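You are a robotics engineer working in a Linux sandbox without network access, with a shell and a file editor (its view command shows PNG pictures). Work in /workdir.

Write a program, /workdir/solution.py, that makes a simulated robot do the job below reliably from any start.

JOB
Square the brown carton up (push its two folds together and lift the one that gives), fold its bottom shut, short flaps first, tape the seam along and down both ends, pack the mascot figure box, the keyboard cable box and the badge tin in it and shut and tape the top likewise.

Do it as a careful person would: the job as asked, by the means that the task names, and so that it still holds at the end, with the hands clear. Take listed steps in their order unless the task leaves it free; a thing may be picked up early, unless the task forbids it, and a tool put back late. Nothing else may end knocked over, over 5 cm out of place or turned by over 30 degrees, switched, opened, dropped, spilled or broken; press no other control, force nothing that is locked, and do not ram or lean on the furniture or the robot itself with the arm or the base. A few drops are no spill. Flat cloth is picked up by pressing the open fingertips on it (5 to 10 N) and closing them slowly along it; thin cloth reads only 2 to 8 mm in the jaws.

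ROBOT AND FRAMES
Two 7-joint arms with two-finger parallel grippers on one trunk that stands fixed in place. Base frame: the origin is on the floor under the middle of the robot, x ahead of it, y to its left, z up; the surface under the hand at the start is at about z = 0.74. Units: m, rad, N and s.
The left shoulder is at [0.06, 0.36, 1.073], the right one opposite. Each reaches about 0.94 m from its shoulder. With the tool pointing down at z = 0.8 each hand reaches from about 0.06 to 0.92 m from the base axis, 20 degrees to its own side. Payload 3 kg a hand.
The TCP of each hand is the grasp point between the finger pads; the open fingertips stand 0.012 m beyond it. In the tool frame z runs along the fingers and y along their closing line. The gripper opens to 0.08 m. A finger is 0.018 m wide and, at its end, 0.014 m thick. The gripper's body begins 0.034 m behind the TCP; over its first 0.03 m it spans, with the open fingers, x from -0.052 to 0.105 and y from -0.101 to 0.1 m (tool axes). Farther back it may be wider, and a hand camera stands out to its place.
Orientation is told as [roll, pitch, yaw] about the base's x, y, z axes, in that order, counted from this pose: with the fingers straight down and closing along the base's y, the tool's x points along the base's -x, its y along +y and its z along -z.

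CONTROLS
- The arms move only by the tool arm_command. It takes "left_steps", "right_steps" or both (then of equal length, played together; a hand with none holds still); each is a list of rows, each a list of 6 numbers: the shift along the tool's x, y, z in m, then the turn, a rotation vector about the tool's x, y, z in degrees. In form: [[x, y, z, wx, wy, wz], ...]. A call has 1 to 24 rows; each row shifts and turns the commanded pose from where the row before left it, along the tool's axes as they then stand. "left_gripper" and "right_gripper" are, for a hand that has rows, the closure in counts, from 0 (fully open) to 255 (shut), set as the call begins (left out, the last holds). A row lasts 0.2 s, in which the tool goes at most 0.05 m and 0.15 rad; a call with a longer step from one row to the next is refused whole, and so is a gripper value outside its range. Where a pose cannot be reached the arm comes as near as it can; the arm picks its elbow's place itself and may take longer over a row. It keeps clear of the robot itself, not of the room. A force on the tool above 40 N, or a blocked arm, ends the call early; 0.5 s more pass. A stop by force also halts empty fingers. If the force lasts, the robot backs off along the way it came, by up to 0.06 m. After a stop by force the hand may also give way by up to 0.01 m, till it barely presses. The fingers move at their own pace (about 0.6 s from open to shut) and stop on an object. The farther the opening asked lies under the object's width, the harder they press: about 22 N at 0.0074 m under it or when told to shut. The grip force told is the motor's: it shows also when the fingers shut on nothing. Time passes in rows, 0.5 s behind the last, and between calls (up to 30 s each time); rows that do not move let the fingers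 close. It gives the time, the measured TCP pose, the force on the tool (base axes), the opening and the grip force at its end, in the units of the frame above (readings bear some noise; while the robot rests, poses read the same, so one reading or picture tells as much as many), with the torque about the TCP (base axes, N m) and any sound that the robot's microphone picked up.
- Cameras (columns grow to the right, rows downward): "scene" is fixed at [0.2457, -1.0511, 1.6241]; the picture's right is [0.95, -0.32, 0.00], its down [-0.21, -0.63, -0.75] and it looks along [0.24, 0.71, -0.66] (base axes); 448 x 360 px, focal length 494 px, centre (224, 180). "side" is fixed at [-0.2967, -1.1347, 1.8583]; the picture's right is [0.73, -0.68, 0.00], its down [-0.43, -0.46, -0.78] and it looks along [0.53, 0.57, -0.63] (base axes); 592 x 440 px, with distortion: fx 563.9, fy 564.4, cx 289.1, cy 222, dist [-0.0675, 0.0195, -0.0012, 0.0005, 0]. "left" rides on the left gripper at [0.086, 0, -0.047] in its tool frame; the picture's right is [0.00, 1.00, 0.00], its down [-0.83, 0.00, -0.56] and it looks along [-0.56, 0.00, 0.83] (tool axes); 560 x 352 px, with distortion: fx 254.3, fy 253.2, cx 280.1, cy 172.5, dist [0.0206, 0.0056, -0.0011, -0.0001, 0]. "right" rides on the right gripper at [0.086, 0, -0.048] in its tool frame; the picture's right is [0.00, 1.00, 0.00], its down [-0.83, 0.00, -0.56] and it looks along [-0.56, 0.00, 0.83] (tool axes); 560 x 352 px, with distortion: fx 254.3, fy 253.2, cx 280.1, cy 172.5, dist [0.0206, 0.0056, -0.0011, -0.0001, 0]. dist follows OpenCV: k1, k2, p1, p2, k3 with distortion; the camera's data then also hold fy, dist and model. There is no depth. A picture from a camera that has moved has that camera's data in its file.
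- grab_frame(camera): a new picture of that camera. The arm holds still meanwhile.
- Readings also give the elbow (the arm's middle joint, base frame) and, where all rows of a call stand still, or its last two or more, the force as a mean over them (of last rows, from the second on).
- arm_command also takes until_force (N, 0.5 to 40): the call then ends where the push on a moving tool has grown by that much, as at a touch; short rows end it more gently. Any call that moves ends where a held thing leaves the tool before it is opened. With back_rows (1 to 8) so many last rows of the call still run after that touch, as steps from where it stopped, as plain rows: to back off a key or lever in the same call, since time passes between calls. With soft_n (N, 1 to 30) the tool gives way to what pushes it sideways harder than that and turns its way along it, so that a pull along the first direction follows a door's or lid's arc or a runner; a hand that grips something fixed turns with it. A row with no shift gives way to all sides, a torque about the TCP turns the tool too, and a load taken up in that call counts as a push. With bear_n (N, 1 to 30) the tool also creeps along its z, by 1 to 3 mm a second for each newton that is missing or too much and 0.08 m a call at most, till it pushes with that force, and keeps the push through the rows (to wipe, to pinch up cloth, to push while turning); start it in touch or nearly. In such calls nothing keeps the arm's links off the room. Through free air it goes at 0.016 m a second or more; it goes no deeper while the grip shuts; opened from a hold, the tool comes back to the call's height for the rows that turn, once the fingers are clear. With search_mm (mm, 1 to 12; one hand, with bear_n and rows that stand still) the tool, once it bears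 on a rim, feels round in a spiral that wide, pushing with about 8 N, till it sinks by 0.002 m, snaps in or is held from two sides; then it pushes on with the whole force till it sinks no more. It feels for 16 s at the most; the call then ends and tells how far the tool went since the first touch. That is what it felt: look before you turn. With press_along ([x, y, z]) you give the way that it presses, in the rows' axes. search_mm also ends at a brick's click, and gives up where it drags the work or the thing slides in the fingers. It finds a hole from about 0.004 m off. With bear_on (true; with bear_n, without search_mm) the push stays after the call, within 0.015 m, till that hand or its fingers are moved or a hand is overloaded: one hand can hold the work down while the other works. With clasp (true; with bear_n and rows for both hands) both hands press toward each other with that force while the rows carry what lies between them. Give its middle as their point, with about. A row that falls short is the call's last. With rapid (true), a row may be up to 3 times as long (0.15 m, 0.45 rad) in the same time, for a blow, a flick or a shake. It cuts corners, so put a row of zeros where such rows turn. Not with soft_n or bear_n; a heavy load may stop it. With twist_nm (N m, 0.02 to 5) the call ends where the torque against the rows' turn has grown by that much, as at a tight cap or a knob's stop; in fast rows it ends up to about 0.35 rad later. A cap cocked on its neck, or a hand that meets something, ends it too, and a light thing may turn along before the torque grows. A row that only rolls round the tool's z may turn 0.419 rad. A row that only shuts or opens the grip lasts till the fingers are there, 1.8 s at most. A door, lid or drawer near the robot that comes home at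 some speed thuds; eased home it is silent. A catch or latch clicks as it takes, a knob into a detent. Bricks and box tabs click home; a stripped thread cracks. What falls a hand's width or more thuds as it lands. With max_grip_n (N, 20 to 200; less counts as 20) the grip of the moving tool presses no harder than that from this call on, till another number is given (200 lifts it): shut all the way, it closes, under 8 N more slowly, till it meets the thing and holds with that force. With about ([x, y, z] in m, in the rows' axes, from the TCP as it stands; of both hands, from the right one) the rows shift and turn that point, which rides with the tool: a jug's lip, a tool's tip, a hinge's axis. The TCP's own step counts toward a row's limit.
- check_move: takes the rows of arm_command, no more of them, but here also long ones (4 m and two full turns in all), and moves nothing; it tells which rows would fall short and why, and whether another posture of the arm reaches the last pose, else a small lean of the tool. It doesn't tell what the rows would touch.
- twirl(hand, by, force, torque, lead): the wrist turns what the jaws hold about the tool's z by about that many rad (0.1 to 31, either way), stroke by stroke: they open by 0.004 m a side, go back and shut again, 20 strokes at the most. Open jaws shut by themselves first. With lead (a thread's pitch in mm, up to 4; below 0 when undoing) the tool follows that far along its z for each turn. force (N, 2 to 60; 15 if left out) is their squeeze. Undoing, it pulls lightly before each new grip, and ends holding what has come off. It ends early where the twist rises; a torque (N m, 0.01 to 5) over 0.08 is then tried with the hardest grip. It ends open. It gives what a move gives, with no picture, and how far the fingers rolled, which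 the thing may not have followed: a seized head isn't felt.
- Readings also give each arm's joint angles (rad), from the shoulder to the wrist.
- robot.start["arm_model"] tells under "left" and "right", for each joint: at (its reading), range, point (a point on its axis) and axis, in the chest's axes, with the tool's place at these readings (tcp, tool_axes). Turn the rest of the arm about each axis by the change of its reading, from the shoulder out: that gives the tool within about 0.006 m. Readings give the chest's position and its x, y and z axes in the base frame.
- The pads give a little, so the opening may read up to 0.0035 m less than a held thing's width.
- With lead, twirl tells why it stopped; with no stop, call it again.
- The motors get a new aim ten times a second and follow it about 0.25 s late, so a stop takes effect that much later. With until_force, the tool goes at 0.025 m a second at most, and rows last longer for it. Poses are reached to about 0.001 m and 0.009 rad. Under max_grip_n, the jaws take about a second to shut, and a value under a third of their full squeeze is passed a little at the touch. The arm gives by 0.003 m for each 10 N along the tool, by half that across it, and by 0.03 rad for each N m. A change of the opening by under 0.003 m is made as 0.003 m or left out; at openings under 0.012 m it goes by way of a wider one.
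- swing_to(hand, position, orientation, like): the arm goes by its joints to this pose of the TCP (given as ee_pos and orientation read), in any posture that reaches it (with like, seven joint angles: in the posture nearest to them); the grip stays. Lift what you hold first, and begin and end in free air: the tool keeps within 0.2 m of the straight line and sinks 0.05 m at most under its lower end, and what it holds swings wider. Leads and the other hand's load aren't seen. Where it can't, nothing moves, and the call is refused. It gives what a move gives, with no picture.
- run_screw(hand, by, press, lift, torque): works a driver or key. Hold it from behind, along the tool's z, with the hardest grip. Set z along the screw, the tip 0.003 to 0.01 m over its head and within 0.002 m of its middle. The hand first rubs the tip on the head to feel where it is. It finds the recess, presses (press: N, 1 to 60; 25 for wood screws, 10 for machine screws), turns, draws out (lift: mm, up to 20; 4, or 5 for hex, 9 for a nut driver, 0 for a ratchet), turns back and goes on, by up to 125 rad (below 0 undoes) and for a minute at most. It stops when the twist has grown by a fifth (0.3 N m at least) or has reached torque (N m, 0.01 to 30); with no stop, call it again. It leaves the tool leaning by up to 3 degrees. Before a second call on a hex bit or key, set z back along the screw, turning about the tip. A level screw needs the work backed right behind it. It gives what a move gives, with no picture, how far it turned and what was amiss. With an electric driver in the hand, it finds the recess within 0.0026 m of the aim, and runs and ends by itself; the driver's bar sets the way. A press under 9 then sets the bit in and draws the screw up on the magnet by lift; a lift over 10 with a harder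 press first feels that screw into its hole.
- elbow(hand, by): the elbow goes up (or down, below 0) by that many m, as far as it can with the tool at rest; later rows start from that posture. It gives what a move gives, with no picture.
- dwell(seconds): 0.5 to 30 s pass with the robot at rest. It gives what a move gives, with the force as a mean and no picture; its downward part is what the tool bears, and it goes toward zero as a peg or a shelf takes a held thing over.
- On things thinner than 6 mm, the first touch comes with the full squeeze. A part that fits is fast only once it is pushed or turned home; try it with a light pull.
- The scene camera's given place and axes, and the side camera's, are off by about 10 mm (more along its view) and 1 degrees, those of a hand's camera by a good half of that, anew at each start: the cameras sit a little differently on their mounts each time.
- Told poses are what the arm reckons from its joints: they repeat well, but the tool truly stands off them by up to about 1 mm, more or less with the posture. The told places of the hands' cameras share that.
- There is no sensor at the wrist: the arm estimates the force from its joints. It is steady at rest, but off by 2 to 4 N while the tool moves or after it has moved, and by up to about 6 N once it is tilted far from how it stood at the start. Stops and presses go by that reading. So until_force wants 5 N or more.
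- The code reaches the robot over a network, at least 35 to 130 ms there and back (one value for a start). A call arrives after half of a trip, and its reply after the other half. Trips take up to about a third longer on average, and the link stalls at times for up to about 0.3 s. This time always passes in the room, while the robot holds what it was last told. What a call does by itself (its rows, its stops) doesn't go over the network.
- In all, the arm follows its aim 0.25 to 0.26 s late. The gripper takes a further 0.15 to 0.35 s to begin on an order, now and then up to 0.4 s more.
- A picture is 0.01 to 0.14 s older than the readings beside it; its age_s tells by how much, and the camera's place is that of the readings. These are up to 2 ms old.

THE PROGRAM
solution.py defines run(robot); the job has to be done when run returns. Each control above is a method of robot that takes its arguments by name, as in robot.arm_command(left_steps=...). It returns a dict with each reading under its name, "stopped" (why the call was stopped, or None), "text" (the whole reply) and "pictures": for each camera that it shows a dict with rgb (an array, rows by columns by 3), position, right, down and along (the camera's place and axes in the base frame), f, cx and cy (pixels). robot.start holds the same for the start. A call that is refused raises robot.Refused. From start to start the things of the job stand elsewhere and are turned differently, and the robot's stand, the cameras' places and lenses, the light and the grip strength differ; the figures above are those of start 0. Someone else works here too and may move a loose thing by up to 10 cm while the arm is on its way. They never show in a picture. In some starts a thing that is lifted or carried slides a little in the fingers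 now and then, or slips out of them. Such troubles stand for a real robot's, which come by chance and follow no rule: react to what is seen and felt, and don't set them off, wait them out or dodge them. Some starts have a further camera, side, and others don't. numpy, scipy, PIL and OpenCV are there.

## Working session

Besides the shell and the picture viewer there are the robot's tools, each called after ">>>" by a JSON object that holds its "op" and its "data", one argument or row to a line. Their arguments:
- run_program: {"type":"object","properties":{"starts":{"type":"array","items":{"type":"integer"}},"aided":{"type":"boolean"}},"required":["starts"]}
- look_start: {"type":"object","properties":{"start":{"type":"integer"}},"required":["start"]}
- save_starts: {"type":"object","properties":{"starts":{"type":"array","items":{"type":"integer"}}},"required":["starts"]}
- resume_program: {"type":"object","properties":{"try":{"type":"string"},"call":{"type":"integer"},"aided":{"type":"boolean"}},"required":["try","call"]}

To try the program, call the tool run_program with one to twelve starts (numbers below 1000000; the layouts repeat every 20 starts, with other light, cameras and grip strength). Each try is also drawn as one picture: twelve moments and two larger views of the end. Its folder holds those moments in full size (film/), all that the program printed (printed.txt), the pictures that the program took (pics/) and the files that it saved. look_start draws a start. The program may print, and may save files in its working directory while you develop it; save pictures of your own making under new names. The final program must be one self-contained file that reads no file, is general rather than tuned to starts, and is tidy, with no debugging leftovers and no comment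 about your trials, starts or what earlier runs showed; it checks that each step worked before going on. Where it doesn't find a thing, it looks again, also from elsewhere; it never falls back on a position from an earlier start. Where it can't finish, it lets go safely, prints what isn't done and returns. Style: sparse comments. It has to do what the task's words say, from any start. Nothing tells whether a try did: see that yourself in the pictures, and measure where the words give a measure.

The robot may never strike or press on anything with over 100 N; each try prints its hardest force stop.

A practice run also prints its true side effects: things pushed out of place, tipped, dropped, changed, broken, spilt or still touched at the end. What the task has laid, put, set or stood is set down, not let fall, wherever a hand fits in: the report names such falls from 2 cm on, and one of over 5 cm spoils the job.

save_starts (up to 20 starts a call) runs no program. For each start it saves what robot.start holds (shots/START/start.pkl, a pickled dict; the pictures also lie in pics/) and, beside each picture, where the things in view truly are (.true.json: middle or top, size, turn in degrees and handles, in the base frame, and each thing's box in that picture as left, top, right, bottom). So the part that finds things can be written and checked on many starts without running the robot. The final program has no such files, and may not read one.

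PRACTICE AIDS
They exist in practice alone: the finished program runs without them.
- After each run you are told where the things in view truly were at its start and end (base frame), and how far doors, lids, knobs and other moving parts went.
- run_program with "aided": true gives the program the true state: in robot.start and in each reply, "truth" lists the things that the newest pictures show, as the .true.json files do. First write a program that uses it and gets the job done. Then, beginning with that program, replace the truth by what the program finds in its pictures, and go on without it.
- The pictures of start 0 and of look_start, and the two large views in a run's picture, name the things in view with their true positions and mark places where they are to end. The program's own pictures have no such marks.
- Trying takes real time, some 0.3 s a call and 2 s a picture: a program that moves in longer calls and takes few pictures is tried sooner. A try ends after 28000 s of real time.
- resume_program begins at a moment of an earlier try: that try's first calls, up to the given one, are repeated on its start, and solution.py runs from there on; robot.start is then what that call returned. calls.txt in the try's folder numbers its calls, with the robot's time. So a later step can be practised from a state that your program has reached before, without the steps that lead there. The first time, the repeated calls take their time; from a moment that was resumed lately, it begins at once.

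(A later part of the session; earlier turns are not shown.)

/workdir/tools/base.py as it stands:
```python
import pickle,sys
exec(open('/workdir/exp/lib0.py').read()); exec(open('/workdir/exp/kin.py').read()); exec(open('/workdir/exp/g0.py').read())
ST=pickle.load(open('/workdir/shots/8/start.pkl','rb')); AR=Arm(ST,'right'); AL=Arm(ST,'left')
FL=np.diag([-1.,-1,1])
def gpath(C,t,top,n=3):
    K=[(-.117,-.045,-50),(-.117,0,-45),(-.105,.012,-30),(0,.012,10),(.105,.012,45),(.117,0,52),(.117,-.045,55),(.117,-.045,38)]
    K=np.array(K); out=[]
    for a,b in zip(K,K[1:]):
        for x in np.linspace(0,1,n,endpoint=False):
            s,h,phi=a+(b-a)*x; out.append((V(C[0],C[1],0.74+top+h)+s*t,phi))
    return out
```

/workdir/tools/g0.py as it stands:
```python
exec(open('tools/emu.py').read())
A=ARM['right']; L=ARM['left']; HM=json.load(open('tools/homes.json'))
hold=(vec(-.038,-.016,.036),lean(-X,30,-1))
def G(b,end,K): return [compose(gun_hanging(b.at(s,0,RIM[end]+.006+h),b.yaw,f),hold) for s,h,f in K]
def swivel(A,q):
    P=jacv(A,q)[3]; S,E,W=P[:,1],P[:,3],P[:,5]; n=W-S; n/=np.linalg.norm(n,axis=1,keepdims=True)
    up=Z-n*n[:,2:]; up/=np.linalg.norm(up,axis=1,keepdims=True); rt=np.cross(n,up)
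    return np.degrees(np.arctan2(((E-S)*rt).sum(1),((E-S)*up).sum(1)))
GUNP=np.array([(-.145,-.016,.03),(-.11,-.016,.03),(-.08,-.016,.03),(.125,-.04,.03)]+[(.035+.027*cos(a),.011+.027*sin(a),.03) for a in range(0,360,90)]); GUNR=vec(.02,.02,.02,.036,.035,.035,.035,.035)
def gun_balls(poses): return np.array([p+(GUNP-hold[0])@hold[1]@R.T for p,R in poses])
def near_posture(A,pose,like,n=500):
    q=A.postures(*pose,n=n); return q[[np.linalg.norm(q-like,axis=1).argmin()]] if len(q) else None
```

```bash
cd /workdir && cat src/base.py
```

```text
"""Squares a flat carton up, shuts and tapes its bottom, packs three things, shuts and tapes its top."""
from functools import partial

import cv2
import numpy as np
from scipy.optimize import least_squares
from scipy.spatial.transform import Rotation

X, Y, Z = np.eye(3)
HANDS = ('left', 'right')
SIDE = {'left': 1, 'right': -1}
DOWN = np.diag([-1.0, 1.0, -1.0])
TIP = 0.012
OPEN, SHUT = 0, 255
SHOULDER = {h: np.array([0.06, 0.36 * s, 1.073]) for h, s in SIDE.items()}
TABLE, CLEAR = 0.74, 1.08


class Trouble(Exception):
    pass


# ---------------------------------------------------------------- geometry

def vec(*values):
    return np.array(values, float)


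def unit(v):
    return v / np.linalg.norm(v)


def cos(deg):
    return np.cos(np.radians(deg))


def sin(deg):
    return np.sin(np.radians(deg))


def rot(axis, deg):
    return Rotation.from_rotvec(unit(axis) * np.radians(deg)).as_matrix()


def heading(deg):
    return vec(cos(deg), sin(deg), 0)


def bearing(v):
    return np.degrees(np.arctan2(v[1], v[0]))


def wrap(deg, period=360):
    return (deg + period / 2) % period - period / 2


def frame(z, x=None, y=None):
    z = unit(z)
    x = unit(np.cross(y, z) if x is None else x - z * (x @ z))
    return np.column_stack([x, np.cross(z, x), z])


def down(yaw=0):
    return rot(Z, yaw) @ DOWN


def lean(toward, deg, camera=1):
    """Tool pointing down, its wrist leaning `toward`; the camera on that side (1) or opposite (-1)."""
    return frame(-cos(deg) * Z - sin(deg) * toward, x=camera * (cos(deg) * toward - sin(deg) * Z))


def touching(point, normal, R):
    """Pose in which the fingertips' foremost edge lies on a surface."""
    return point - R @ vec(-0.009 * np.clip(8 * normal @ R[:, 0], -1, 1), 0, TIP), R


def shifted(pose, by):
    return pose[0] + by, pose[1]


def angle_between(a, b):
    return Rotation.from_matrix(a[1].T @ b[1]).magnitude()


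def between(a, b, n):
    turn = Rotation.from_matrix(a[1].T @ b[1]).as_rotvec()
    return [(a[0] + (b[0] - a[0]) * k, a[1] @ Rotation.from_rotvec(turn * k).as_matrix())
            for k in np.arange(1, n + 1) / n]


def ramp(keys, steps):
    """Rows of numbers through the keys, no column changing by more than its step."""
    keys = np.array(keys, float)
    out = [keys[0]]
    for a, b in zip(keys, keys[1:]):
        n = max(1, int(np.ceil(np.max(np.abs(b - a) / steps))))
        out += [a + (b - a) * k / n for k in range(1, n + 1)]
    return out


def counts(opening):
    return int(round(255 * (1 - opening / 0.08)))


# ---------------------------------------------------------------- the arms

class Arms:
    def __init__(self, robot):
        self.robot = robot
        self.now = robot.start
        self.heard = ''
        self.aim = {h: self.pose(h) for h in HANDS}

    def pose(self, hand):
        R = Rotation.from_euler('xyz', self.now[hand + '_orientation']).as_matrix() @ DOWN
        return vec(*self.now[hand + '_ee_pos']), R

    def force(self, hand):
        return vec(*self.now[hand + '_force'])

    def width(self, hand):
        return self.now[hand + '_width']

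    def call(self, name, **args):
        try:
            reply = getattr(self.robot, name)(**args)
        except self.robot.Refused as refusal:
            raise Trouble(str(refusal)) from refusal
        if 'left_ee_pos' in reply:
            self.now = reply
        self.heard += str(reply.get('heard', ''))
        return reply

    def rows(self, start, poses):
        out = []
        for (p0, R0), (p1, R1) in zip([start] + poses, poses):
            turn = Rotation.from_matrix(R0.T @ R1).as_rotvec(degrees=True)
            out.append([float(v) for v in np.r_[R0.T @ (p1 - p0), turn]])
        return out

    def move(self, step=0.045, grip=None, must=True, left=None, right=None, **options):
        """Takes the hands together through their poses; tells whether they got to the end."""
        goals = {h: g if isinstance(g, list) else [g] for h, g in zip(HANDS, (left, right)) if g is not None}
        paths = {h: [self.aim[h]] for h in goals}
        for k in range(max(map(len, goals.values()))):
            legs = {h: (paths[h][-1], g[min(k, len(g) - 1)]) for h, g in goals.items()}
            n = max(max(np.linalg.norm(b[0] - a[0]) / step, angle_between(a, b) / 0.14) for a, b in legs.values())
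            for h, (a, b) in legs.items():
                paths[h] += between(a, b, max(1, int(np.ceil(n - 1e-6))))
        for i in range(1, len(next(iter(paths.values()))), 24):
            args = {h + '_steps': self.rows(p[i - 1], p[i:i + 24]) for h, p in paths.items()}
            args.update({h + '_gripper': g for h, g in (grip or {}).items()})
            reply = self.call('arm_command', **args, **options)
            why = reply['stopped'] or next((k for k in reply if 'out of reach' in k), None)
            for h, p in paths.items():
                self.aim[h] = self.pose(h) if why else p[i:i + 24][-1]
            if why and must:
                raise Trouble(why)
            if why:
                return False
        return True

    def play(self, moments, step=0.045, **options):
        return self.move(step, **{h: [m[h] for m in moments] for h in moments[0]}, **options)

    def lag(self, hand):
        """How far what the hand touches keeps it from its aim."""
        return self.pose(hand)[0] - self.aim[hand][0]

    def rise(self, height, *hands):
        low = {h: (vec(*self.aim[h][0][:2], height), self.aim[h][1]) for h in hands or HANDS if self.aim[h][0][2] < height}
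        if low:
            self.move(**low)

    def grip(self, **args):
        closure = {h: args.pop(h) for h in HANDS if h in args}
        self.move(grip=closure, **{h: [self.aim[h]] * 2 for h in closure}, **args)

    def pressed_apart(self, direction):
        return abs((self.lag('left') - self.lag('right')) @ direction)

    def holds(self, hand, width):
        return 0.45 * width < self.width(hand) < width + 0.006

    def swing(self, hand, pose, wrist=None, swivel=0):
        """Goes by the joints, so as to arrive with the elbow up and the wrist as asked or unwound."""
        toward = bearing(pose[0] - SHOULDER[hand])
        spin = wrap(SIDE[hand] * (bearing(-pose[1][:, 0]) - toward) + 45) - 45
        like = (swivel - SIDE[hand] * np.radians(toward), 0.2, -swivel, 2.2, *(wrist or (0, 0.9, np.radians(spin))))
        try:
            reply = self.call('swing_to', hand=hand, position=pose[0].tolist(), like=[float(v) for v in like],
                              orientation=Rotation.from_matrix(pose[1] @ DOWN).as_euler('xyz').tolist())
        except Trouble:
            note('REFUSED', hand)
            return self.move(**{hand: pose})
        self.aim[hand] = self.pose(hand) if reply['stopped'] else pose
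        if reply['stopped']:
            raise Trouble(reply['stopped'])

    def travel(self, wrist=None, grip=None, **poses):
        """Up clear of everything, across and down to the poses."""
        self.rise(CLEAR, *poses)
        for h in sorted(poses, key=lambda h: SIDE[h] * (self.aim[h][0] - poses[h][0])[1]):
            above = vec(*poses[h][0][:2], max(poses[h][0][2], CLEAR)), poses[h][1]
            if np.linalg.norm(above[0] - self.aim[h][0]) > 0.04 or angle_between(above, self.aim[h]) > 0.2:
                self.swing(h, above, wrist)
        self.move(grip=grip, **poses)
```

```bash
cd /workdir && sed -n 1,400p src/steps.py
```

```text
# ---------------------------------------------------------------- the job

SURVEY = (((0.36, 0.22, 1.20), (0.60, 0.20), 0), ((0.45, 0.12, 1.16), (0.52, 0.30), 50),
          ((0.50, 0.24, 1.20), (0.50, 0.20), 0), ((0.48, 0.40, 1.16), (0.56, 0.20), -50),
          ((0.60, 0.42, 1.18), (0.52, 0.16), -100))
PARKED = {'left': (vec(0.42, 0.25, CLEAR), down(-20)), 'right': (vec(0.46, -0.52, CLEAR), down(20))}
GUN_WRIST, PINCH_WRIST, CLASP_WRIST, RIGHT_WRIST = (2.1, 0.3, 0.9), (1.7, 0.8, 0.3), (1.5, 0.8, 1.2), (0.3, 0.6, 0.3)
# the roller's place along the seam, its height and the gun's tilt before and after a strip
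HOVER = (-0.19, 0.05, -20)
# the hand's pose and opening on the tape gun, for each way that it rests: on its handle, its roll, its tail
GUN_GRIPS = {0: (on_handle(GUN_LEAN), HANDLE_WIDTH), 90: ((vec(0.035, -0.022, 0.0275), frame(Y, x=-X)), 0.055),
             180: ((vec(-0.132, -0.016, 0.026), frame(Z, x=X)), HANDLE_WIDTH)}
# where the end walls are clasped: distance from the taped face, offset from the middle
TIPPING, RISING = (0.034, 0.042), (0.088, 0.033)
# lean and depth of the grip; tilt, offset and the least height of the hand at which the thing touches down in the carton
GRASPS = dict(zip(ITEMS, ((24, 0.009), (31, 0.005), (-18, 0.002))))
SETTINGS = dict(zip(ITEMS, ((-14, -0.012, 0.092), (18, 0.017, 0.0935), (-4, -0.002, 0))))


def spots(x, y, yaws, step=0.012):
    return np.array([(*p, yaw) for p in lattice(*zip(x, y), step) for yaw in yaws])


def choose(candidates, gaps, enough, near, weight=0.03):
    """The spot with the most room, up to enough; of like ones the nearest."""
    best = np.argmax(np.minimum(gaps, enough) - weight * vec(*[Place(*c).gap(near) for c in candidates]))
    return Place(*candidates[best], room=gaps[best])


def check(condition, otherwise):
    if not condition:
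        raise Trouble(otherwise)


class Job:
    def __init__(self, robot):
        self.arms = Arms(robot)
        self.mounts, self.views, self.items, self.lifted = {}, [], {}, []
        self.box = self.gun = self.gun_home = self.hold = self.tray = self.leaflet = self.edge = self.lane = None
        self.state, self.gun_out = 'open', False

    # ------------------------------------------------------------ looking

    def shoot(self, *hands):
        views = [View(h, self.arms.call('grab_frame', camera=h)['pictures'][h], self.arms.width(h)) for h in hands]
        return [view.correct(*self.mounts[view.hand]) for view in views] if self.mounts else views

    def scan(self, shift=0):
        """Pictures of the whole table from several places."""
        views = []
        for (x, y, z), (tx, ty), yaw in SURVEY:
            poses = {h: viewing(vec(x + shift, s * (y + 0.08) - 0.12, z + shift), vec(tx, s * (ty - 0.04) - 0.12, TABLE), s * yaw)
                     for h, s in SIDE.items()}
            if views:
                self.arms.move(**poses)
            else:
                self.arms.travel(grip=dict.fromkeys(HANDS, OPEN), **poses)
            views += self.shoot(*HANDS)
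        return views

    def survey(self):
        views, self.mounts = [], {}
        for shift in (0, 0.04, -0.03):
            views += self.scan(shift)
            if not self.mounts:
                errors = mount_errors(views)
                self.mounts = {h: (errors[h], table_tint([v for v in views if v.hand == h])) for h in HANDS}
                views = [view.correct(*self.mounts[view.hand]) for view in views]
            self.tray, self.leaflet = self.tray or find_tray(views), self.leaflet or find_leaflet(views)
            self.box = self.box or find_flat(views, MIDDLE, WHOLE_TABLE)
            self.gun = self.gun or find_gun(views, MIDDLE, WHOLE_TABLE)
            self.items = {n: self.items.get(n) or find_item(views, MIDDLE, WHOLE_TABLE, n, self.tray) for n in ITEMS}
            missing = [n for n, found in {'carton': self.box, 'tape gun': self.gun, **self.items}.items() if not found]
            if not missing and self.tray and self.leaflet:
                break
            views = views[-10:]
        check(not missing, f'not seen: {", ".join(missing)}')
        self.edge, self.lane, self.gun_home = find_table_edge(views), self.gun.y + 0.29, self.gun
        note('survey', self.box, self.gun, *self.items.values(), self.tray, self.leaflet, self.edge)

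    def spot(self, what, near, look, find):
        """Finds a thing from close by; where it is not, looks all over the table and then closely again."""
        for tries in range(4):
            self.views = look(near, 0.02 * tries)
            found = find(self.views, near, NEARBY)
            note('SPOT', what, found)
            if found and np.linalg.norm(found.at() - near.at()) < 0.05:
                return found
            near = found or tries and find(self.scan(0.02 * (tries - 1)), MIDDLE, WHOLE_TABLE) or near
        raise Trouble(f'the {what} is not seen')

    def moved_to(self, place, find, *hands):
        """A last look before touching a thing: its new place, if it is no longer where it was."""
        found = find(self.shoot(*hands), place, NEARBY)
        note('LATE', found, found and found.gap(place, 180))
        return found if found and found.gap(place, 180) > 0.016 else None

    def carton_finder(self, *ways):
        return lambda *where: find_carton(*where, ways, self.state)

    def look_at_flat(self):
        def look(flat, higher):
            spot = Place(flat.x, flat.y, np.clip(flat.yaw, -115, -65))
            self.arms.travel(grip=dict.fromkeys(HANDS, OPEN), **{
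                h: viewing(spot.at(-0.24 * s, 0, 0.27 + higher), spot.at(-0.07 * s), spot.yaw + 90 - 90 * s) for h, s in SIDE.items()})
            return self.shoot(*HANDS)

        self.box = self.spot('flat carton', self.box, look, find_flat)

    def look_at_box(self, *ways, aside=0):
        def look(box, back):
            spot = Place(box.x, box.y, np.interp(box.yaw, (90, TAPING_YAW), (90, 113)))
            self.arms.travel(grip=dict.fromkeys(HANDS, OPEN), **{
                h: viewing(spot.at(0.23 * s, 0.1 - back - aside, 0.42 + back), spot.at(0.04 * s, 0, 0.1), spot.yaw - 90 - 58 * s)
                for h, s in SIDE.items()})
            return self.shoot(*HANDS)

        self.box = self.spot('carton', self.box, look, self.carton_finder(*ways))

    def confirm(self, test, looks=3):
        """Tries a test on the last pictures of the carton, then on ones from other places."""
        views = self.views
        for aside in (0.07, -0.05)[:looks - 1]:
            if not test(views, self.box):
                self.look_at_box(self.box.up, aside=aside)
                views = views + self.views
        return test(views, self.box)

    def expect(self, place):
        """Notes where the carton should have come to stand."""
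        self.box = Place(place.x, place.y, place.yaw % 180, up=self.box.up, flaps=None)

    # ------------------------------------------------------------ finding room

    def fixed(self):
        return (gun_solids(self.gun) + ([solid(self.tray, TRAY)] if self.tray else [])
                + ([leaflet_solid(self.leaflet)] if self.leaflet else []))

    def solids(self, but=None):
        return self.fixed() + [item_solid(name, item) for name, item in self.items.items() if name != but]

    def patch(self, yaws, x=(0.12, 0.29), step=0.012):
        """Spots between the tape gun and the things to pack."""
        return spots(self.edge + vec(*x), self.lane + vec(-0.1, 0.1), yaws, step)

    def folding_room(self, candidates):
        """The room there is to fold and pack the carton at these spots."""
        rim = RIM['top']
        shape = underside(outline(END, FACE), hand_points(
            at_walls(ORIGIN, END, rim, 25, 0.01), on_short_flaps(ORIGIN, rim, -0.03, 0.045), on_short_flaps(ORIGIN, rim, 0.022, -0.018),
            *[pinching_long_flap(ORIGIN, rim, h, a, b) for h in HANDS for a, b in ((0, 0), (0, 0.05), (35, 0), (66, 0))]))
        reaching = hand_points(*map(self.best_grasp, self.items)) * vec(1, 1, 0) + TABLE * Z if self.items else ORIGIN.at()[None]
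        x, yaw = candidates[:, 0], candidates[:, 2]
        return np.min([room(shape, candidates, self.fixed()),
                       [distance(reaching, [solid(Place(*c), (2 * END, 2 * FACE, 0.3), -0.1)]).min() for c in candidates],
                       0.02 + leeway([{'left': in_box(ORIGIN, 20, 0.017, 0.25)}, on_long_flaps(ORIGIN, RIM['bottom'], 10, 0.08)], candidates),
                       x - 0.44, x - self.edge - 0.1, 0.045 - 0.005 * np.abs(yaw - 91)], 0)

    def taping_room(self, candidates):
        """The room there is to tape the carton at these spots and to turn it right round."""
        rim = RIM[self.box.up]
        moments = [at_walls(Place(0, 0, -turn), half, rim, 0, 0.015) for turn in range(0, 91, 15) for half in (END, FACE)]
        shape = underside([ORIGIN.at() + np.hypot(END, FACE) * heading(a) for a in range(0, 360, 8)],
                          hand_points(at_walls(ORIGIN, END, rim, 25, 0.015), *moments))
        return np.min([room(shape, candidates, self.solids()), candidates[:, 0] - self.edge - 0.1, candidates[:, 0] - 0.42,
                       0.015 + leeway(moments + [{'left': on_seam(ORIGIN, rim, 0.05, 0.08)}], candidates)], 0)

    def free_spot(self, body, moments, x, near):
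        candidates = in_reach(moments, self.patch(range(77, 98, 5), x))
        spot = choose(candidates, room(underside(body, hand_points(*moments)), candidates, self.solids()), 0.018, near, 0.06)
        note('flip', spot, spot.room)
        return spot

    # ------------------------------------------------------------ squaring up

    def make_room(self):
        """Slides the flat carton until the fingers fit beside both folds."""
        body = outline(0.18, 0.126)
        shape = underside(hand_points(squeeze(ORIGIN, *SQUEEZE[0][:4], -0.005)), body)
        moments = [squeeze(ORIGIN, *key) for key in SQUEEZE]
        for tries in range(10):
            self.look_at_flat()
            flat, solids = self.box, self.solids()
            candidates = in_reach(moments, self.patch(range(-110, -69, 5), step=0.006))
            goal = choose(candidates, room(shape, candidates, solids), 0.012, flat, 0.05)
            gap = room(shape, flat.spot, solids)[0]
            note('flat', flat, gap, goal, goal.room)
            if (abs(flat.yaw + 90) < 26 and flat.x > self.edge + 0.105 and gap > min(0.004, goal.room - 0.001 * (2 + tries))
                    and (leeway(moments, flat.spot)[0] > 0 or flat.gap(goal) < 0.02)):
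                return
            turn = wrap(goal.yaw - flat.yaw)
            stops = self.patch(flat.yaw + np.clip(turn * np.linspace(0.4 * (abs(turn) > 45), 1, 5), -45, 45))
            stops = np.vstack([goal.spot[:int(abs(turn) <= 45)], stops])
            ends = [flat.spot, goal.spot] if abs(turn) < 90 else [flat.spot]
            gaps = np.min([room(body, end + k * (stops - end), solids) for end in ends for k in np.linspace(0.15, 1, 7)], 0)
            self.slide(choose(stops, gaps, min(0.002, room(body, flat.spot, solids)[0]), goal, 0.02))
        raise Trouble('there is no room to squeeze the carton')

    def slide(self, goal):
        arms, flat = self.arms, self.box
        turn = wrap(goal.yaw - flat.yaw)
        start = Place(flat.x, flat.y, -90 - min(turn, 0))
        end = Place(goal.x, goal.y, start.yaw + turn)
        note('slide', goal)
        arms.play([on_flat(start, 0.1)], grip=dict.fromkeys(HANDS, counts(0.04)))
        if not self.moved_to(flat, find_flat, *HANDS):
            arms.play([on_flat(start, 0.012)])
            arms.play([on_flat(start, -0.003)], 0.005)
            arms.play([on_flat(start.toward(end, k), -0.003) for k in np.linspace(0, 1, 3 + int(abs(turn) / 4))], 0.012)
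            arms.play([on_flat(end, 0.008)], 0.006)
            self.box = Place(goal.x, goal.y, goal.yaw, up='flat')

    def raise_carton(self):
        """Pushes the folds together, lifts the one that gives until the walls have passed square, and stands it up."""
        arms, flat = self.arms, self.box
        moments = [upend(ORIGIN, 0.126, 90, s) for s in (0, 0.027, 0.054)]
        candidates = in_reach(moments, self.patch(range(-105, -69, 5), (0.11, 0.29)))
        stand = choose(candidates, room(underside(outline(0.1, 0.14), hand_points(*moments)), candidates, self.solids()), 0.02, flat)
        note('stand', stand, stand.room)
        keys = np.array(SQUEEZE, float)
        beside = squeeze(flat, *keys[0, :4], -0.005)
        arms.play([{h: shifted(p, 0.08 * Z) for h, p in beside.items()}], grip=dict.fromkeys(HANDS, counts(0.049)))
        if self.moved_to(flat, find_flat, *HANDS):
            return
        arms.play([{h: shifted(p, 0.025 * Z) for h, p in beside.items()}])
        arms.play([beside], 0.008)
        note('beside', *[arms.lag(h) * 1000 for h in HANDS])
        check(max(arms.lag(h)[2] for h in HANDS) < 0.003, 'a finger came down on the carton')
        arms.play([squeeze(flat, *keys[0])], 0.004)
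        keys[:2, 4] += np.clip(0.0005 * (26 - (arms.force('right') - arms.force('left')) @ flat.u / 2), 0, 0.008)
        arms.play([squeeze(flat, *keys[0])], 0.002)
        note('pressed', *[arms.lag(h) * 1000 for h in HANDS])
        check(arms.pressed_apart(flat.u) > 0.008, 'the fingers miss the folds')
        arms.play([squeeze(flat, *key) for key in ramp(keys[:2], (2, 9, 9, 9, 1)) + ramp(keys[1:3], (3.5, 4, 4, 4, 1))[1:]])
        note('lifted', *[arms.lag(h) * 1000 for h in HANDS])
        turned = flat.moved(0.03, 0, min(-92 - flat.yaw, 0)).moved(-0.03)
        arms.play([squeeze(flat.toward(turned, np.clip((key[1] - 25) / 25 + (key[0] > 128), 0, 1)), *key)
                   for key in ramp(keys[2:], (4.5, 4, 4, 4, 1))[1:]])
        note('diamond', *[arms.lag(h) * 1000 for h in HANDS])
        check(arms.pressed_apart(turned.u) > 0.0015, 'the carton has not opened')
        start = turned.moved(*(sum(p for p, _ in squeeze(ORIGIN, *SQUEEZE[-1]).values())[:2] / 2))
        arms.play([upend(start, z, 0) for z in (0.16, 0.175, 0.195)]
                  + [upend(start.toward(stand, k), 0.21, 90 * k) for k in np.linspace(0, 1, 16)]
                  + [upend(stand, z, 90) for z in (0.18, 0.15, 0.135, 0.13, 0.126)])
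        note('stood', *[arms.lag(h) * 1000 for h in HANDS])
        arms.play([upend(stand, 0.126, 90, s) for s in (0.002, 0.005, 0.012, 0.02, 0.03, 0.04, 0.048, 0.056)])
        arms.play([upend(stand, z, 90, s) for z, s in ((0.14, 0.064), (0.18, 0.08), (0.34, 0.09))])
        self.box.up = 'bottom'
        self.expect(stand.moved(turn=141))

    def square_up(self):
        for _ in range(4):
            if self.box.up == 'flat':
                self.make_room()
                self.raise_carton()
            if self.box.up != 'flat':
                self.look_at_box('bottom', 'flat')
            if self.box.up == 'bottom':
                return
        raise Trouble('the carton stays flat')

    # ------------------------------------------------------------ moving the standing carton

    def carry(self, goal):
        """Takes the open carton by its near flap."""
        arms, box, rim = self.arms, self.box, RIM[self.box.up]
        lift = 0.008 if box.up == 'bottom' or len(self.items) == len(ITEMS) else 0
        arms.travel(right=PARKED['right'], left=over_near_flap(box, rim, 0.06), grip={'left': counts(0.05)})
        arms.move(0.02, left=over_near_flap(box, rim))
        arms.grip(left=SHUT)
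        note('pinch', arms.width('left'))
        if arms.holds('left', BOARD):
            arms.move(0.02, left=[over_near_flap(box.toward(goal, k), rim, lift) for k in np.linspace(0, 1, 6)])
            arms.move(0.004, left=over_near_flap(goal, rim))
            self.expect(goal)
        arms.grip(left=counts(0.04))
        arms.move(left=shifted(arms.aim['left'], 0.06 * Z))

    def bring_home(self, slack=0):
        """Carries the open carton to where there is room to work on it, unless it has that."""
        candidates = spots((0.45, 0.58), self.lane + vec(-0.1, 0.1), (88, 91, 94))
        home = choose(candidates, self.folding_room(candidates), 0.035, Place(0.51, -0.16, 91))
        for tries in range(5):
            note('home', home, home.room, self.folding_room(self.box.spot)[0])
            if self.folding_room(self.box.spot)[0] > min(0.015, home.room - 0.006) - slack - 0.003 * tries:
                return
            self.carry(home)
            self.look_at_box(self.box.up)
        raise Trouble('the carton cannot be moved into reach')

    def shove(self, goal, turn):
        """Slides the carton between the open fingers of both hands, turning it by about a right angle at most."""
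        arms, box = self.arms, self.box
        quarters = round((80 - box.yaw - turn / 2) / 90)
        start, half = box.moved(turn=90 * quarters), FACE if quarters % 2 else END
        stop = Place(goal.x, goal.y, start.yaw + turn)

        def hands(place, *offsets):
            return at_walls(place, half, RIM[box.up], max(25 * (self.state != 'shut'), (place.yaw - 55) / 6), *offsets)

        arms.travel(**hands(start, END - half + 0.04, 0.1), grip=dict.fromkeys(HANDS, counts(0.06)))
        arms.play([hands(start, 0.02, 0.05), hands(start, 0.015)], 0.02)
        arms.play([hands(start, -0.004)], 0.005)
        arms.play([hands(start.toward(stop, k), -0.004) for k in np.linspace(0, 1, 3 + int(abs(turn) / 4))[1:]], 0.014)
        note('turned', *[arms.lag(h) * 1000 for h in HANDS])
        self.expect(Place(goal.x, goal.y, box.yaw + turn))
        arms.play([hands(stop, 0.008)], 0.005)
        arms.play([hands(stop, 0.012, 0.05)] + [hands(stop.moved(turn=k * max(75 - stop.yaw, 0)), END - half + 0.04, 0.11)
                                                for k in (0, 0.33, 0.67, 1)])

    def turn(self, angle, goal, fits):
        """Shoves the carton until it has turned by the angle and stands at the goal, or where it fits as well."""
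        for tries in range(7):
            if abs(angle) < 4 + tries and fits(0.002 * tries):
                return
            before, step = self.box, angle if abs(angle) < 98 else 90 * np.sign(angle)
            self.shove(goal, step)
            self.look_at_box(before.up)
            angle -= step + wrap(self.box.yaw - before.yaw - step, 180)
        raise Trouble('the carton does not turn')

    def turn_for_taping(self, more=0):
        candidates = spots((0.44, 0.58), self.lane + vec(-0.06, 0.14), (TAPING_YAW,))
        goal = choose(candidates, self.taping_room(candidates), 0.03, self.box)
        note('taping', goal, goal.room, self.taping_room(self.box.spot)[0])
        self.turn(wrap(TAPING_YAW - self.box.yaw, 180) + more, goal,
                  lambda slack: self.taping_room(self.box.spot)[0] > min(0.015, goal.room - 0.008) - slack)

    # ------------------------------------------------------------ folding

    def fold_short_flaps(self):
        arms, box, rim = self.arms, self.box, RIM[self.box.up]
        arms.travel(**on_short_flaps(box, rim, -0.035, 0.13), grip=dict.fromkeys(HANDS, OPEN))
        arms.play([on_short_flaps(box, rim, -0.03, 0.045)])
        arms.play([on_short_flaps(box, rim, 0.022, 0.045), on_short_flaps(box, rim, 0.022, 0.002)], 0.008)
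        arms.play([on_short_flaps(box, rim, 0.022, -0.016)], 0.005)
        note('shorts', *[arms.lag(h) * 1000 for h in HANDS])
        arms.play([on_short_flaps(box, rim, 0.022, 0.06)], 0.015)
        arms.play([on_short_flaps(box, rim, 0, 0.12)])
        self.state = 'shorts'

    def fold_long_flaps(self):
        """Bends the far flap over the short ones while they are held down, then the near one."""
        arms, box, rim = self.arms, self.box, RIM[self.box.up]
        near, far = (angle * (angle > 12) for angle in box.flaps[2:])

        def pinch(hand, angle, back=0):
            return pinching_long_flap(box, rim, hand, angle, back)

        arms.travel(PINCH_WRIST, {'left': counts(0.04)}, left=pinch('left', far, 0.05))
        arms.travel(grip={'right': OPEN}, right=across_short_flaps(box, rim, 0.05))
        arms.move(0.012, left=pinch('left', far), right=across_short_flaps(box, rim, -0.004))
        arms.grip(left=SHUT)
        note('far pinched', arms.width('left'), arms.lag('right') * 1000)
        check(arms.holds('left', BOARD), 'the far flap is not in the fingers')
        arms.move(left=[pinch('left', a) for a in np.linspace(far, 36, 13)[1:]])
        arms.move(right=[across_short_flaps(box, rim, 0.12), shifted(across_short_flaps(box, rim, 0.18), -0.1 * box.u)])
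        arms.travel(RIGHT_WRIST, {'right': counts(0.04)}, right=pinch('right', near, 0.05))
        arms.move(0.012, left=[pinch('left', a) for a in range(42, 67, 6)],
                  right=[pinch('right', near, b) for b in np.linspace(0.04, 0, 5)])
        arms.grip(right=SHUT)
        note('near pinched', arms.width('right'))
        check(arms.holds('right', BOARD), 'the near flap is not in the fingers')
        arms.move(right=[pinch('right', a) for a in (*range(3, 30, 3), *range(30, 67, 6)) if a > min(near, 60)])
        arms.play([{h: pinch(h, a) for h in HANDS} for a in range(60, 35, -6)])
        arms.grip(**dict.fromkeys(HANDS, counts(0.035)))
        arms.play([{h: pinch(h, 36, 0.05) for h in HANDS}], 0.02)

    def crease(self):
        """Presses both long flaps flat, so that they spring back only half way."""
        arms, box, rim = self.arms, self.box, RIM[self.box.up]
        arms.travel(**on_long_flaps(box, rim, 10), grip=dict.fromkeys(HANDS, SHUT))
        arms.play([on_long_flaps(box, rim, a) for a in range(15, 96, 5)])
        note('creased', *[arms.lag(h) * 1000 for h in HANDS])
        arms.play([on_long_flaps(box, rim, a) for a in range(85, 24, -15)] + [on_long_flaps(box, rim, 25, 0.08)])
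        self.state = 'ajar'

    def fold(self, end):
        for _ in range(7):
            self.look_at_box(end)
            if max(self.box.flaps[2:]) < 12:
                self.bring_home(0.012 * (min(self.box.flaps[:2]) > 40))
            shorts, longs = self.box.flaps[:2], self.box.flaps[2:]
            if self.state == 'ajar' and min(longs) > 20:
                return
            if max(longs) < 12 and min(shorts) < 40:
                self.fold_short_flaps()
                continue
            if min(longs) < 12:
                self.fold_long_flaps()
            self.crease()
        raise Trouble('the flaps do not stay folded')

    # ------------------------------------------------------------ taping

    def with_gun(self, *poses):
        return [compose(pose, self.hold) for pose in poses]
```

```bash
cd /workdir && sed -n 400,790p src/steps.py
```

```text
    def look_at_gun(self):
        """Finds the tape gun, and brings it back to its place if it has left that while in the hand."""
        def look(gun, higher):
            eye = vec(np.clip(gun.x, 0.46, 0.72) - 0.1, gun.y, TABLE + 0.36 + higher)
            self.arms.travel(right=viewing(eye + 0.07 * Y, gun.at() + 0.03 * X, 0), grip={'right': OPEN})
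            views = self.shoot('right')
            self.arms.move(right=viewing(eye - 0.12 * Y, gun.at() + 0.03 * X, 20))
            return views + self.shoot('right')

        for _ in range(5):
            self.gun = gun = self.spot('tape gun', self.gun, look, find_gun)
            if not gun.tipped and not self.gun_out and gun.gap(self.gun_home) > 0.03:
                self.gun_home = gun
            self.gun_out = gun.tipped or gun.gap(self.gun_home) > 0.03
            if not self.gun_out:
                return
            self.fetch_gun()
        raise Trouble('the tape gun is not back in its place')

    def fetch_gun(self):
        """Carries the fallen tape gun to its place and lays it on its plate."""
        arms, gun, home = self.arms, self.gun, self.gun_home
        hold, width = GUN_GRIPS[gun.tipped]

        def come_down(place, tipped, height):
            above, near, there = (compose(gun_resting(place, z, tipped), hold) for z in (0.12, 0.05, height))
            arms.travel(GUN_WRIST if not tipped and abs(wrap(place.yaw)) < 45 else None, right=above)
            return arms.move(0.02, right=near, until_force=15, must=False) and arms.move(0.005, right=there, until_force=10, must=False)

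        arms.grip(right=counts(width + 0.025))
        reached = come_down(gun, gun.tipped, 0)
        if reached:
            arms.grip(right=SHUT)
        note('fetch', gun.tipped, arms.width('right'))
        if reached and arms.holds('right', width):
            self.gun = home
            if gun.tipped == 180:
                self.lay_gun_back()
            elif gun.tipped:
                come_down(home.moved(0, 0.04, -6), 46, -0.012)
            else:
                come_down(home, 0, -0.006)
            note('fetched', (arms.pose('right')[0] - home.at()) * 1000)
        arms.grip(right=counts(width + 0.025))
        arms.move(0.02, right=shifted(arms.aim['right'], -0.05 * arms.aim['right'][1][:, 2]))

    def lay_gun_back(self):
        """Lets the tape gun swing down from its tail, stands it on its nose and lowers the tail the other way."""
        arms, home = self.arms, self.gun_home

        def tail(u, z):
            return home.at(u, HANDLE[1], z), down(home.yaw)

        arms.move(0.02, right=shifted(arms.aim['right'], 0.36 * Z))
        arms.move(0.02, right=[tail(0.15, 0.39), tail(0.15, 0.31)])
        arms.move(0.003, right=tail(0.15, 0.25), until_force=6, must=False)
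        height = arms.aim['right'][0][2] - TABLE
        note('fetch nose', height)
        arms.move(0.015, right=[tail(0.15 - 0.33 * sin(a), 0.03 + (height - 0.03) * cos(a)) for a in range(3, 91, 3)] + [tail(-0.132, 0.03)])

    def measure_hold(self, sag=0):
        """Tells whether the tape gun is still in the fingers much as it was taken."""
        found = self.arms.holds('right', HANDLE_WIDTH) and find_hold(self.shoot('right')[0], self.arms.pose('right'))
        if found:
            self.hold = on_handle(*found, sag)
        note('HOLD', sag, found)
        return found and abs(found[0] - GUN_LEAN) < 14 and np.linalg.norm(found[1]) < 0.009

    def take_gun(self):
        arms, swivel = self.arms, 0.3
        for _ in range(6):
            self.look_at_gun()
            self.hold = on_handle(GUN_LEAN)
            arms.travel(right=PARKED['right'])
            arms.swing('right', compose(gun_resting(self.gun, 0.14), on_handle(GUN_LEAN + 16)), GUN_WRIST, swivel)
            arms.move(right=self.with_gun(gun_resting(self.gun, 0.04)), grip={'right': counts(0.042)})
            note('wrist', vec(*arms.now['right_joint angles']))
            # with the wrist bent the other way, the arm cannot roll along the seam
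            if arms.now['right_joint angles'][5] < -0.12:
                swivel += 0.3
                continue
            if arms.move(0.008, right=self.with_gun(gun_resting(self.gun)), until_force=12, must=False):
                arms.grip(right=SHUT)
                if self.measure_hold():
                    self.gun_out = True
                    if arms.move(0.02, right=self.with_gun(gun_resting(self.gun, 0.06)), must=False):
                        return
                arms.grip(right=counts(0.042))
        raise Trouble('the tape gun cannot be picked up')

    def gun_path(self):
        """Hand poses from above the gun's place to where it hangs beside the carton's right end."""
        (start, R), (goal, goal_R) = self.with_gun(gun_resting(self.gun_home, 0.06), rolling(self.box, *HOVER))
        turn = Rotation.from_matrix(goal_R @ R.T).as_rotvec()
        turn -= 2 * np.pi * unit(turn) * (turn @ R[:, 2] > 0)
        return [(start + k * (goal - start) + 4 * k * (1 - k) * vec(0, -0.06, 0.04), Rotation.from_rotvec(k * turn).as_matrix() @ R)
                for k in np.linspace(0, 1, 25)]

    def return_gun(self):
        arms, home, path = self.arms, self.gun_home, self.gun_path()
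        for _ in range(3):
            way = path[np.argmin([angle_between(pose, arms.aim['right']) for pose in path])::-1]
            if not arms.holds('right', HANDLE_WIDTH) or arms.move(0.03, right=way, must=False):
                break
        if arms.holds('right', HANDLE_WIDTH):
            self.measure_hold()
            arms.move(0.02, right=self.with_gun(gun_resting(home, 0.06), gun_resting(home, 0.018)), until_force=12, must=False)
            arms.move(0.004, right=self.with_gun(gun_resting(home, -0.008)), until_force=8, must=False)
            note('laid', (arms.pose('right')[0] - home.at()) * 1000)
            arms.grip(right=counts(0.042))
        self.let_go('right')
        self.look_at_gun()
        arms.travel(right=PARKED['right'])

    def hold_seam(self):
        """Presses the long flaps down with the left hand, unless the carton is no longer where it was."""
        arms, box, rim = self.arms, self.box, RIM[self.box.up]
        arms.travel(left=on_seam(box, rim, 0.05, 0.065), grip={'left': OPEN})
        if self.moved_to(box, self.carton_finder(box.up), 'right'):
            return False
        for height, opening in ((0.028, 0.08), (0.014, 0.06), (-0.008, 0.045)):
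            arms.move(0.006, left=on_seam(box, rim, 0.05, height), grip={'left': counts(opening)})
        note('held', arms.lag('left') * 1000)
        check(0.004 < arms.lag('left')[2] < 0.012, 'the long flaps do not lie flat')
        return True

    def lay_strip(self, deeper):
        """Tapes from half way down the right end wall to beyond the middle of the seam."""
        arms, box, rim = self.arms, self.box, RIM[self.box.up]
        keys, seam = [HOVER], 0.0035 - deeper

        def roll(step, *more):
            arms.move(step, right=self.with_gun(*[rolling(box, *key) for key in ramp([keys[-1], *more], (0.05, 0.05, 5))[1:]]))
            keys.extend(more)
            note('roll', vec(*more[-1]) * (1000, 1000, 1), arms.heard, arms.lag('right') * 1000)
            check(arms.holds('right', HANDLE_WIDTH), 'the tape gun has slipped out')

        try:
            for wall in (-0.114, -0.1115, -0.109):
                roll(0.03, (-0.137, -0.048, -48))
                arms.heard = ''
                roll(0.005, (wall, -0.048, -48), (wall, -0.03, -48))
                if 'rip' in arms.heard:
                    break
                roll(0.01, (-0.137, -0.03, -48))
            else:
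                raise Trouble('the tape does not take')
            roll(0.008, (wall, -0.006, -48), (wall, 0.001, -42))
            for edge in (0.0055, 0.007, 0.0085, 0.01):
                roll(0.004, (-0.111, edge, -30), (-0.105, edge, -22))
                if arms.lag('right') @ box.u > -0.002:
                    break
                seam += 0.0007
            else:
                raise Trouble('the roller does not get over the edge')
            roll(0.004, (-0.098, seam, -19))
            roll(0.006, (-0.05, seam, -18))
            arms.move(0.012, left=[on_seam(box, rim, s, h) for s, h in ((0.05, 0.008), (0.092, 0.008), (0.092, -0.005))])
            roll(0.01, (0.03, seam, -18))
        finally:
            arms.heard = ''
            arms.move(0.02, right=shifted(arms.aim['right'], 0.03 * Z - 0.02 * box.u))
            arms.move(0.03, right=self.with_gun(rolling(box, keys[-1][0] - 0.02, 0.06, -20), rolling(box, *HOVER)))
        note('parted', arms.heard)

    def tape_right_end(self, deeper):
        arms = self.arms
        if not self.hold_seam():
            return
        self.take_gun()
        try:
            arms.move(0.03, right=self.gun_path())
            if self.measure_hold(2) and arms.lag('left')[2] > 0.004:
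                self.lay_strip(deeper)
                self.state = 'shut'
        finally:
            if arms.aim['left'][0][2] < CLEAR:
                arms.move(left=[shifted(arms.aim['left'], 0.035 * Z), shifted(arms.aim['left'], 0.13 * Z + 0.05 * self.box.u)])
            self.return_gun()

    def tape(self, end):
        """Lays a strip from each end, turning the carton round in between; the two overlap in the middle."""
        if self.gun_out:
            self.look_at_gun()
        self.look_at_box(end)
        for half_turn in (0, -180):
            self.turn_for_taping(half_turn)
            strips = 0
            while not self.confirm(shows_tape, 2 if strips else 1):
                check(strips < 4, 'the tape does not cover the seam')
                self.turn_for_taping()
                self.tape_right_end(0.0007 * strips)
                self.look_at_box(end)
                strips += 1

    # ------------------------------------------------------------ turning over

    def quarter_turn(self, start, goal, corners, rolls):
        """Turns the carton about the line between its clasped end walls; corners are (v, z) from that line."""
        arms = self.arms

        def height(turn):
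            return max(-v * sin(turn) - z * cos(turn) for v, z in corners)

        def hands(k, lift, left_gap=-0.005, right_gap=None):
            return clasp(start.toward(goal, k), height(90 * k) + lift, rolls[0] + k * (rolls[1] - rolls[0]),
                         left_gap, left_gap if right_gap is None else right_gap)

        if arms.aim['left'][0][2] > CLEAR - 0.05:
            arms.travel(CLASP_WRIST, left=hands(0, 0.12, 0.03)['left'])
            arms.travel(RIGHT_WRIST, right=hands(0, 0.12, 0.03)['right'])
        arms.play([hands(0, 0.1, 0.03), hands(0, 0.04, 0.018)], grip={'left': counts(0.05), 'right': SHUT})
        arms.play([hands(0, 0, 0.012)], 0.015)
        arms.play([hands(0, 0, 0.004, 0.012), hands(0, 0, -0.004, 0.012), hands(0, 0, -0.009, -0.001)], 0.004)
        start = start.moved(-0.004)
        note('clasp', *[arms.lag(h) * 1000 for h in HANDS])
        check(arms.pressed_apart(start.u) > 0.004, 'the carton is not between the hands')
        arms.play([hands(0, 0.006), hands(0, 0.014)] + [hands(k, 0.014 + 0.02 * sin(180 * k)) for k in np.linspace(0.05, 1, 20)], 0.03)
        note('turned', *[arms.lag(h) * 1000 for h in HANDS])
        arms.play([hands(1, 0), hands(1, 0, 0.004)], 0.004)
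        arms.play([hands(1, 0.003, 0.012), hands(1, 0.05, 0.018), hands(1, 0.12, 0.03)])

    def turn_over(self):
        """Tips the carton onto its near wall, then onto its taped bottom."""
        tall = RIM['bottom'] + 0.007
        for _ in range(4):
            self.look_at_box(*sorted(('bottom', 'side', 'top'), key=lambda up: up != self.box.up))
            if self.box.up == 'top':
                return
            upright = self.free_spot(outline(END, FACE), [clasp(ORIGIN.moved(0, -RISING[1]), RISING[0], 0, 0.012, 0.012)],
                                     (0.11, 0.33), Place(0.48, self.box.y, 91))
            side = self.box
            if self.box.up == 'bottom':
                self.turn(90 - self.box.yaw, self.box, lambda slack: True)
                side = self.free_spot(outline(END, tall / 2) + tall / 2 * Y,
                                      [clasp(ORIGIN.moved(0, TIPPING[0]), FACE + TIPPING[1], 45, 0.012, 0.012),
                                       clasp(ORIGIN.moved(0, RISING[0]), FACE + RISING[1], -90, 0.012, 0.012)],
                                      (0.17, 0.38), upright.moved(0, -0.06))
                self.quarter_turn(self.box.moved(0, TIPPING[1]), side.moved(0, TIPPING[0]),
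                                  [(v - TIPPING[1], TIPPING[0] - z) for v in (-FACE, FACE) for z in (0, tall)], (-45, 45))
                self.box = Place(side.x, side.y, side.yaw, up='side')
            self.quarter_turn(side.moved(0, RISING[0]), upright.moved(0, -RISING[1]),
                              [(v - RISING[0], z - RISING[1]) for v in (0, tall) for z in (-FACE, FACE)], (-90, 0))
            self.box, self.state = Place(upright.x, upright.y, upright.yaw, up='top'), 'open'
        raise Trouble('the carton does not stand on its bottom')

    # ------------------------------------------------------------ packing

    def grasp_heading(self, name, item):
        return np.interp(item.x, (0.55, 0.7), (130, 10)) if 'tin' in name else 55 + wrap(item.yaw - 55, 180)

    def best_grasp(self, name):
        return on_item(self.items[name], *GRASPS[name], self.grasp_heading(name, self.items[name]))

    def above_grasp(self, name):
        p, R = self.best_grasp(name)
        return vec(np.clip(p[0], 0.42, 0.72), p[1], TABLE + 0.27), R

    def drag_clear(self, name):
        """Drags a thing away from what stands where the fingers have to go; tells whether that was needed."""
        item, (p, R) = self.items[name], self.best_grasp(name)
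        here = Place(item.x, item.y, 0)
        shape = underside(hand_points((p, R)), p + lattice((-0.009, -0.05, 0), (0.009, 0.05, TIP)) @ R.T,
                          spread(outline(*vec(*item.size[:2]) / 2), item.spot)[0] + 0.015 * Z) - vec(item.x, item.y, 0)
        others = [solid(self.box, (2 * END, 2 * FACE, RIM['top'] + FLAP))] + self.solids(name)
        candidates = spots(item.x + vec(-0.04, 0.04), item.y + vec(-0.04, 0.04), (0,), 0.008)
        goal = choose(candidates, room(shape, candidates, others), 0.008, here, 0.1)
        note('drag', room(shape, here.spot, others)[0], goal, goal.room)
        if room(shape, here.spot, others)[0] > min(0.001, goal.room - 0.004):
            return False
        top = item.base + item.size[2]
        self.arms.move(grip={'left': counts(0.016)}, left=[(here.at(z=top + z), down(-90)) for z in (0.2, 0.03)])
        self.arms.move(0.005, must=False, left=[(spot.at(z=top + TIP + z), down(-90))
                                                for spot, z in ((here, -0.003), (goal, -0.003), (goal, 0.01))])
        return True

    def pick(self, name):
        arms = self.arms

        def look(item, higher):
            self.arms.travel(grip={'left': counts(0.072)}, left=(
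                vec(np.clip(item.x, 0.42, 0.72), item.y, TABLE + 0.27 + 2 * higher), lean(heading(self.grasp_heading(name, item)), -15)))
            return self.shoot('left')

        def find(*where):
            return find_item(*where, name, self.tray)

        for _ in range(6):
            self.items[name] = item = self.spot(name, self.items[name], look, find)
            if self.drag_clear(name):
                continue
            p, R = self.best_grasp(name)
            arms.move(left=[self.above_grasp(name), (p + 0.09 * Z, R)])
            if self.moved_to(item, find, 'left'):
                continue
            arms.move(left=(p + 0.035 * Z, R))
            if arms.move(0.008, left=(p, R), until_force=12, must=False):
                arms.grip(left=SHUT)
                if abs(arms.width('left') - item.size[1]) < 0.005:
                    arms.move(0.03, left=[(p + 0.06 * Z, R), self.above_grasp(name)], must=False)
                    note('picked', name, arms.width('left'))
                    if arms.holds('left', item.size[1]):
                        return self.lifted.append(name)
                arms.grip(left=counts(0.072))
        raise Trouble(f'the {name} cannot be picked up')

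    def put_in(self, name):
        """Lowers what the left hand holds into the carton until it touches; puts it back if it does not get down."""
        arms, (tilt, along, least) = self.arms, SETTINGS[name]
        for force in (7, 11, 15):
            self.box = self.moved_to(self.box, self.carton_finder('top'), 'right') or self.box
            way = [(arms.aim['left'][0], down(-60))] * int(arms.aim['left'][0][1] > self.box.y + 0.1)
            arms.move(left=way + [in_box(self.box, tilt, along, height) for height in (0.27, 0.23)], must=False)
            if not arms.holds('left', self.items[name].size[1]):
                return
            arms.move(0.005, left=in_box(self.box, tilt, along, 0.07), until_force=force, must=False)
            height = arms.pose('left')[0][2] - TABLE
            note('placed', name, (arms.pose('left')[0] - self.box.at()) * 1000)
            if least * (self.lifted.count(name) < 3) < height < 0.115:
                arms.grip(left=counts(0.068))
                return arms.move(0.025, left=in_box(self.box, tilt, along, 0.26))
            arms.move(0.025, left=in_box(self.box, tilt, along, 0.27))
            if height < 0.115:
                break
        p, R = self.best_grasp(name)
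        arms.move(left=[(self.above_grasp(name)[0], down(-60)), self.above_grasp(name), (p + 0.06 * Z, R), (p + 0.03 * Z, R)])
        arms.move(0.005, left=(p - 0.01 * Z, R), until_force=7, must=False)
        arms.grip(left=counts(0.072))

    def pack(self, name):
        for _ in range(5):
            self.look_at_box('top')
            if name in self.lifted and self.confirm(partial(shows_inside, ITEM_COLOURS[name]), 2):
                return self.items.pop(name)
            self.bring_home(0.012 * (len(self.items) < len(ITEMS)))
            self.arms.travel(right=viewing(self.box.at(-0.24, 0.17, 0.43), self.box.at(-0.05, 0, 0.12), 15))
            self.pick(name)
            self.put_in(name)
        raise Trouble(f'the {name} is not in the carton')

    # ------------------------------------------------------------ the whole

    def let_go(self, *hands):
        """Sets down what a hand may carry, opens the fingers and takes the hand up."""
        arms = self.arms
        for h in hands:
            if arms.width(h) > 0.01 and arms.now[h + '_grasp_force'] > 10:
                arms.move(0.005, **{h: (vec(*arms.aim[h][0][:2], TABLE + 0.02), arms.aim[h][1])}, until_force=8, must=False)
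            arms.move(grip={h: counts(min(max(arms.width(h) + 0.02, 0.04), 0.08))}, **{h: [arms.aim[h]] * 2}, must=False)
        low = [h for h in hands if arms.aim[h][0][2] < CLEAR]
        if low:
            arms.move(0.01, must=False, **{h: shifted(arms.aim[h], 0.01 * Z - 0.03 * arms.aim[h][1][:, 2]) for h in low})
            arms.move(must=False, **{h: (vec(*arms.aim[h][0][:2], CLEAR), arms.aim[h][1]) for h in low})

    def steps(self):
        return [('find the things', self.survey), ('square the carton up', self.square_up),
                ('fold the bottom shut', partial(self.fold, 'bottom')), ('tape the bottom', partial(self.tape, 'bottom')),
                ('turn the carton over', self.turn_over), *[(f'pack the {name}', partial(self.pack, name)) for name in ITEMS],
                ('fold the top shut', partial(self.fold, 'top')), ('tape the top', partial(self.tape, 'top')),
                ('take the hands away', partial(self.arms.travel, **PARKED))]

    def attempt(self, name, step):
        for _ in range(5):
            try:
                step()
                return True
            except Trouble as trouble:
                print(f'Could not {name}: {trouble}')
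                note('TROUBLE', trouble)
                self.let_go(*HANDS)
        return False


def run(robot):
    job = Job(robot)
    steps = job.steps()
    for k, (name, step) in enumerate(steps):
        if not job.attempt(name, step):
            print('Not done:', '; '.join(name for name, _ in steps[k:]))
            return
    print('Done')
```

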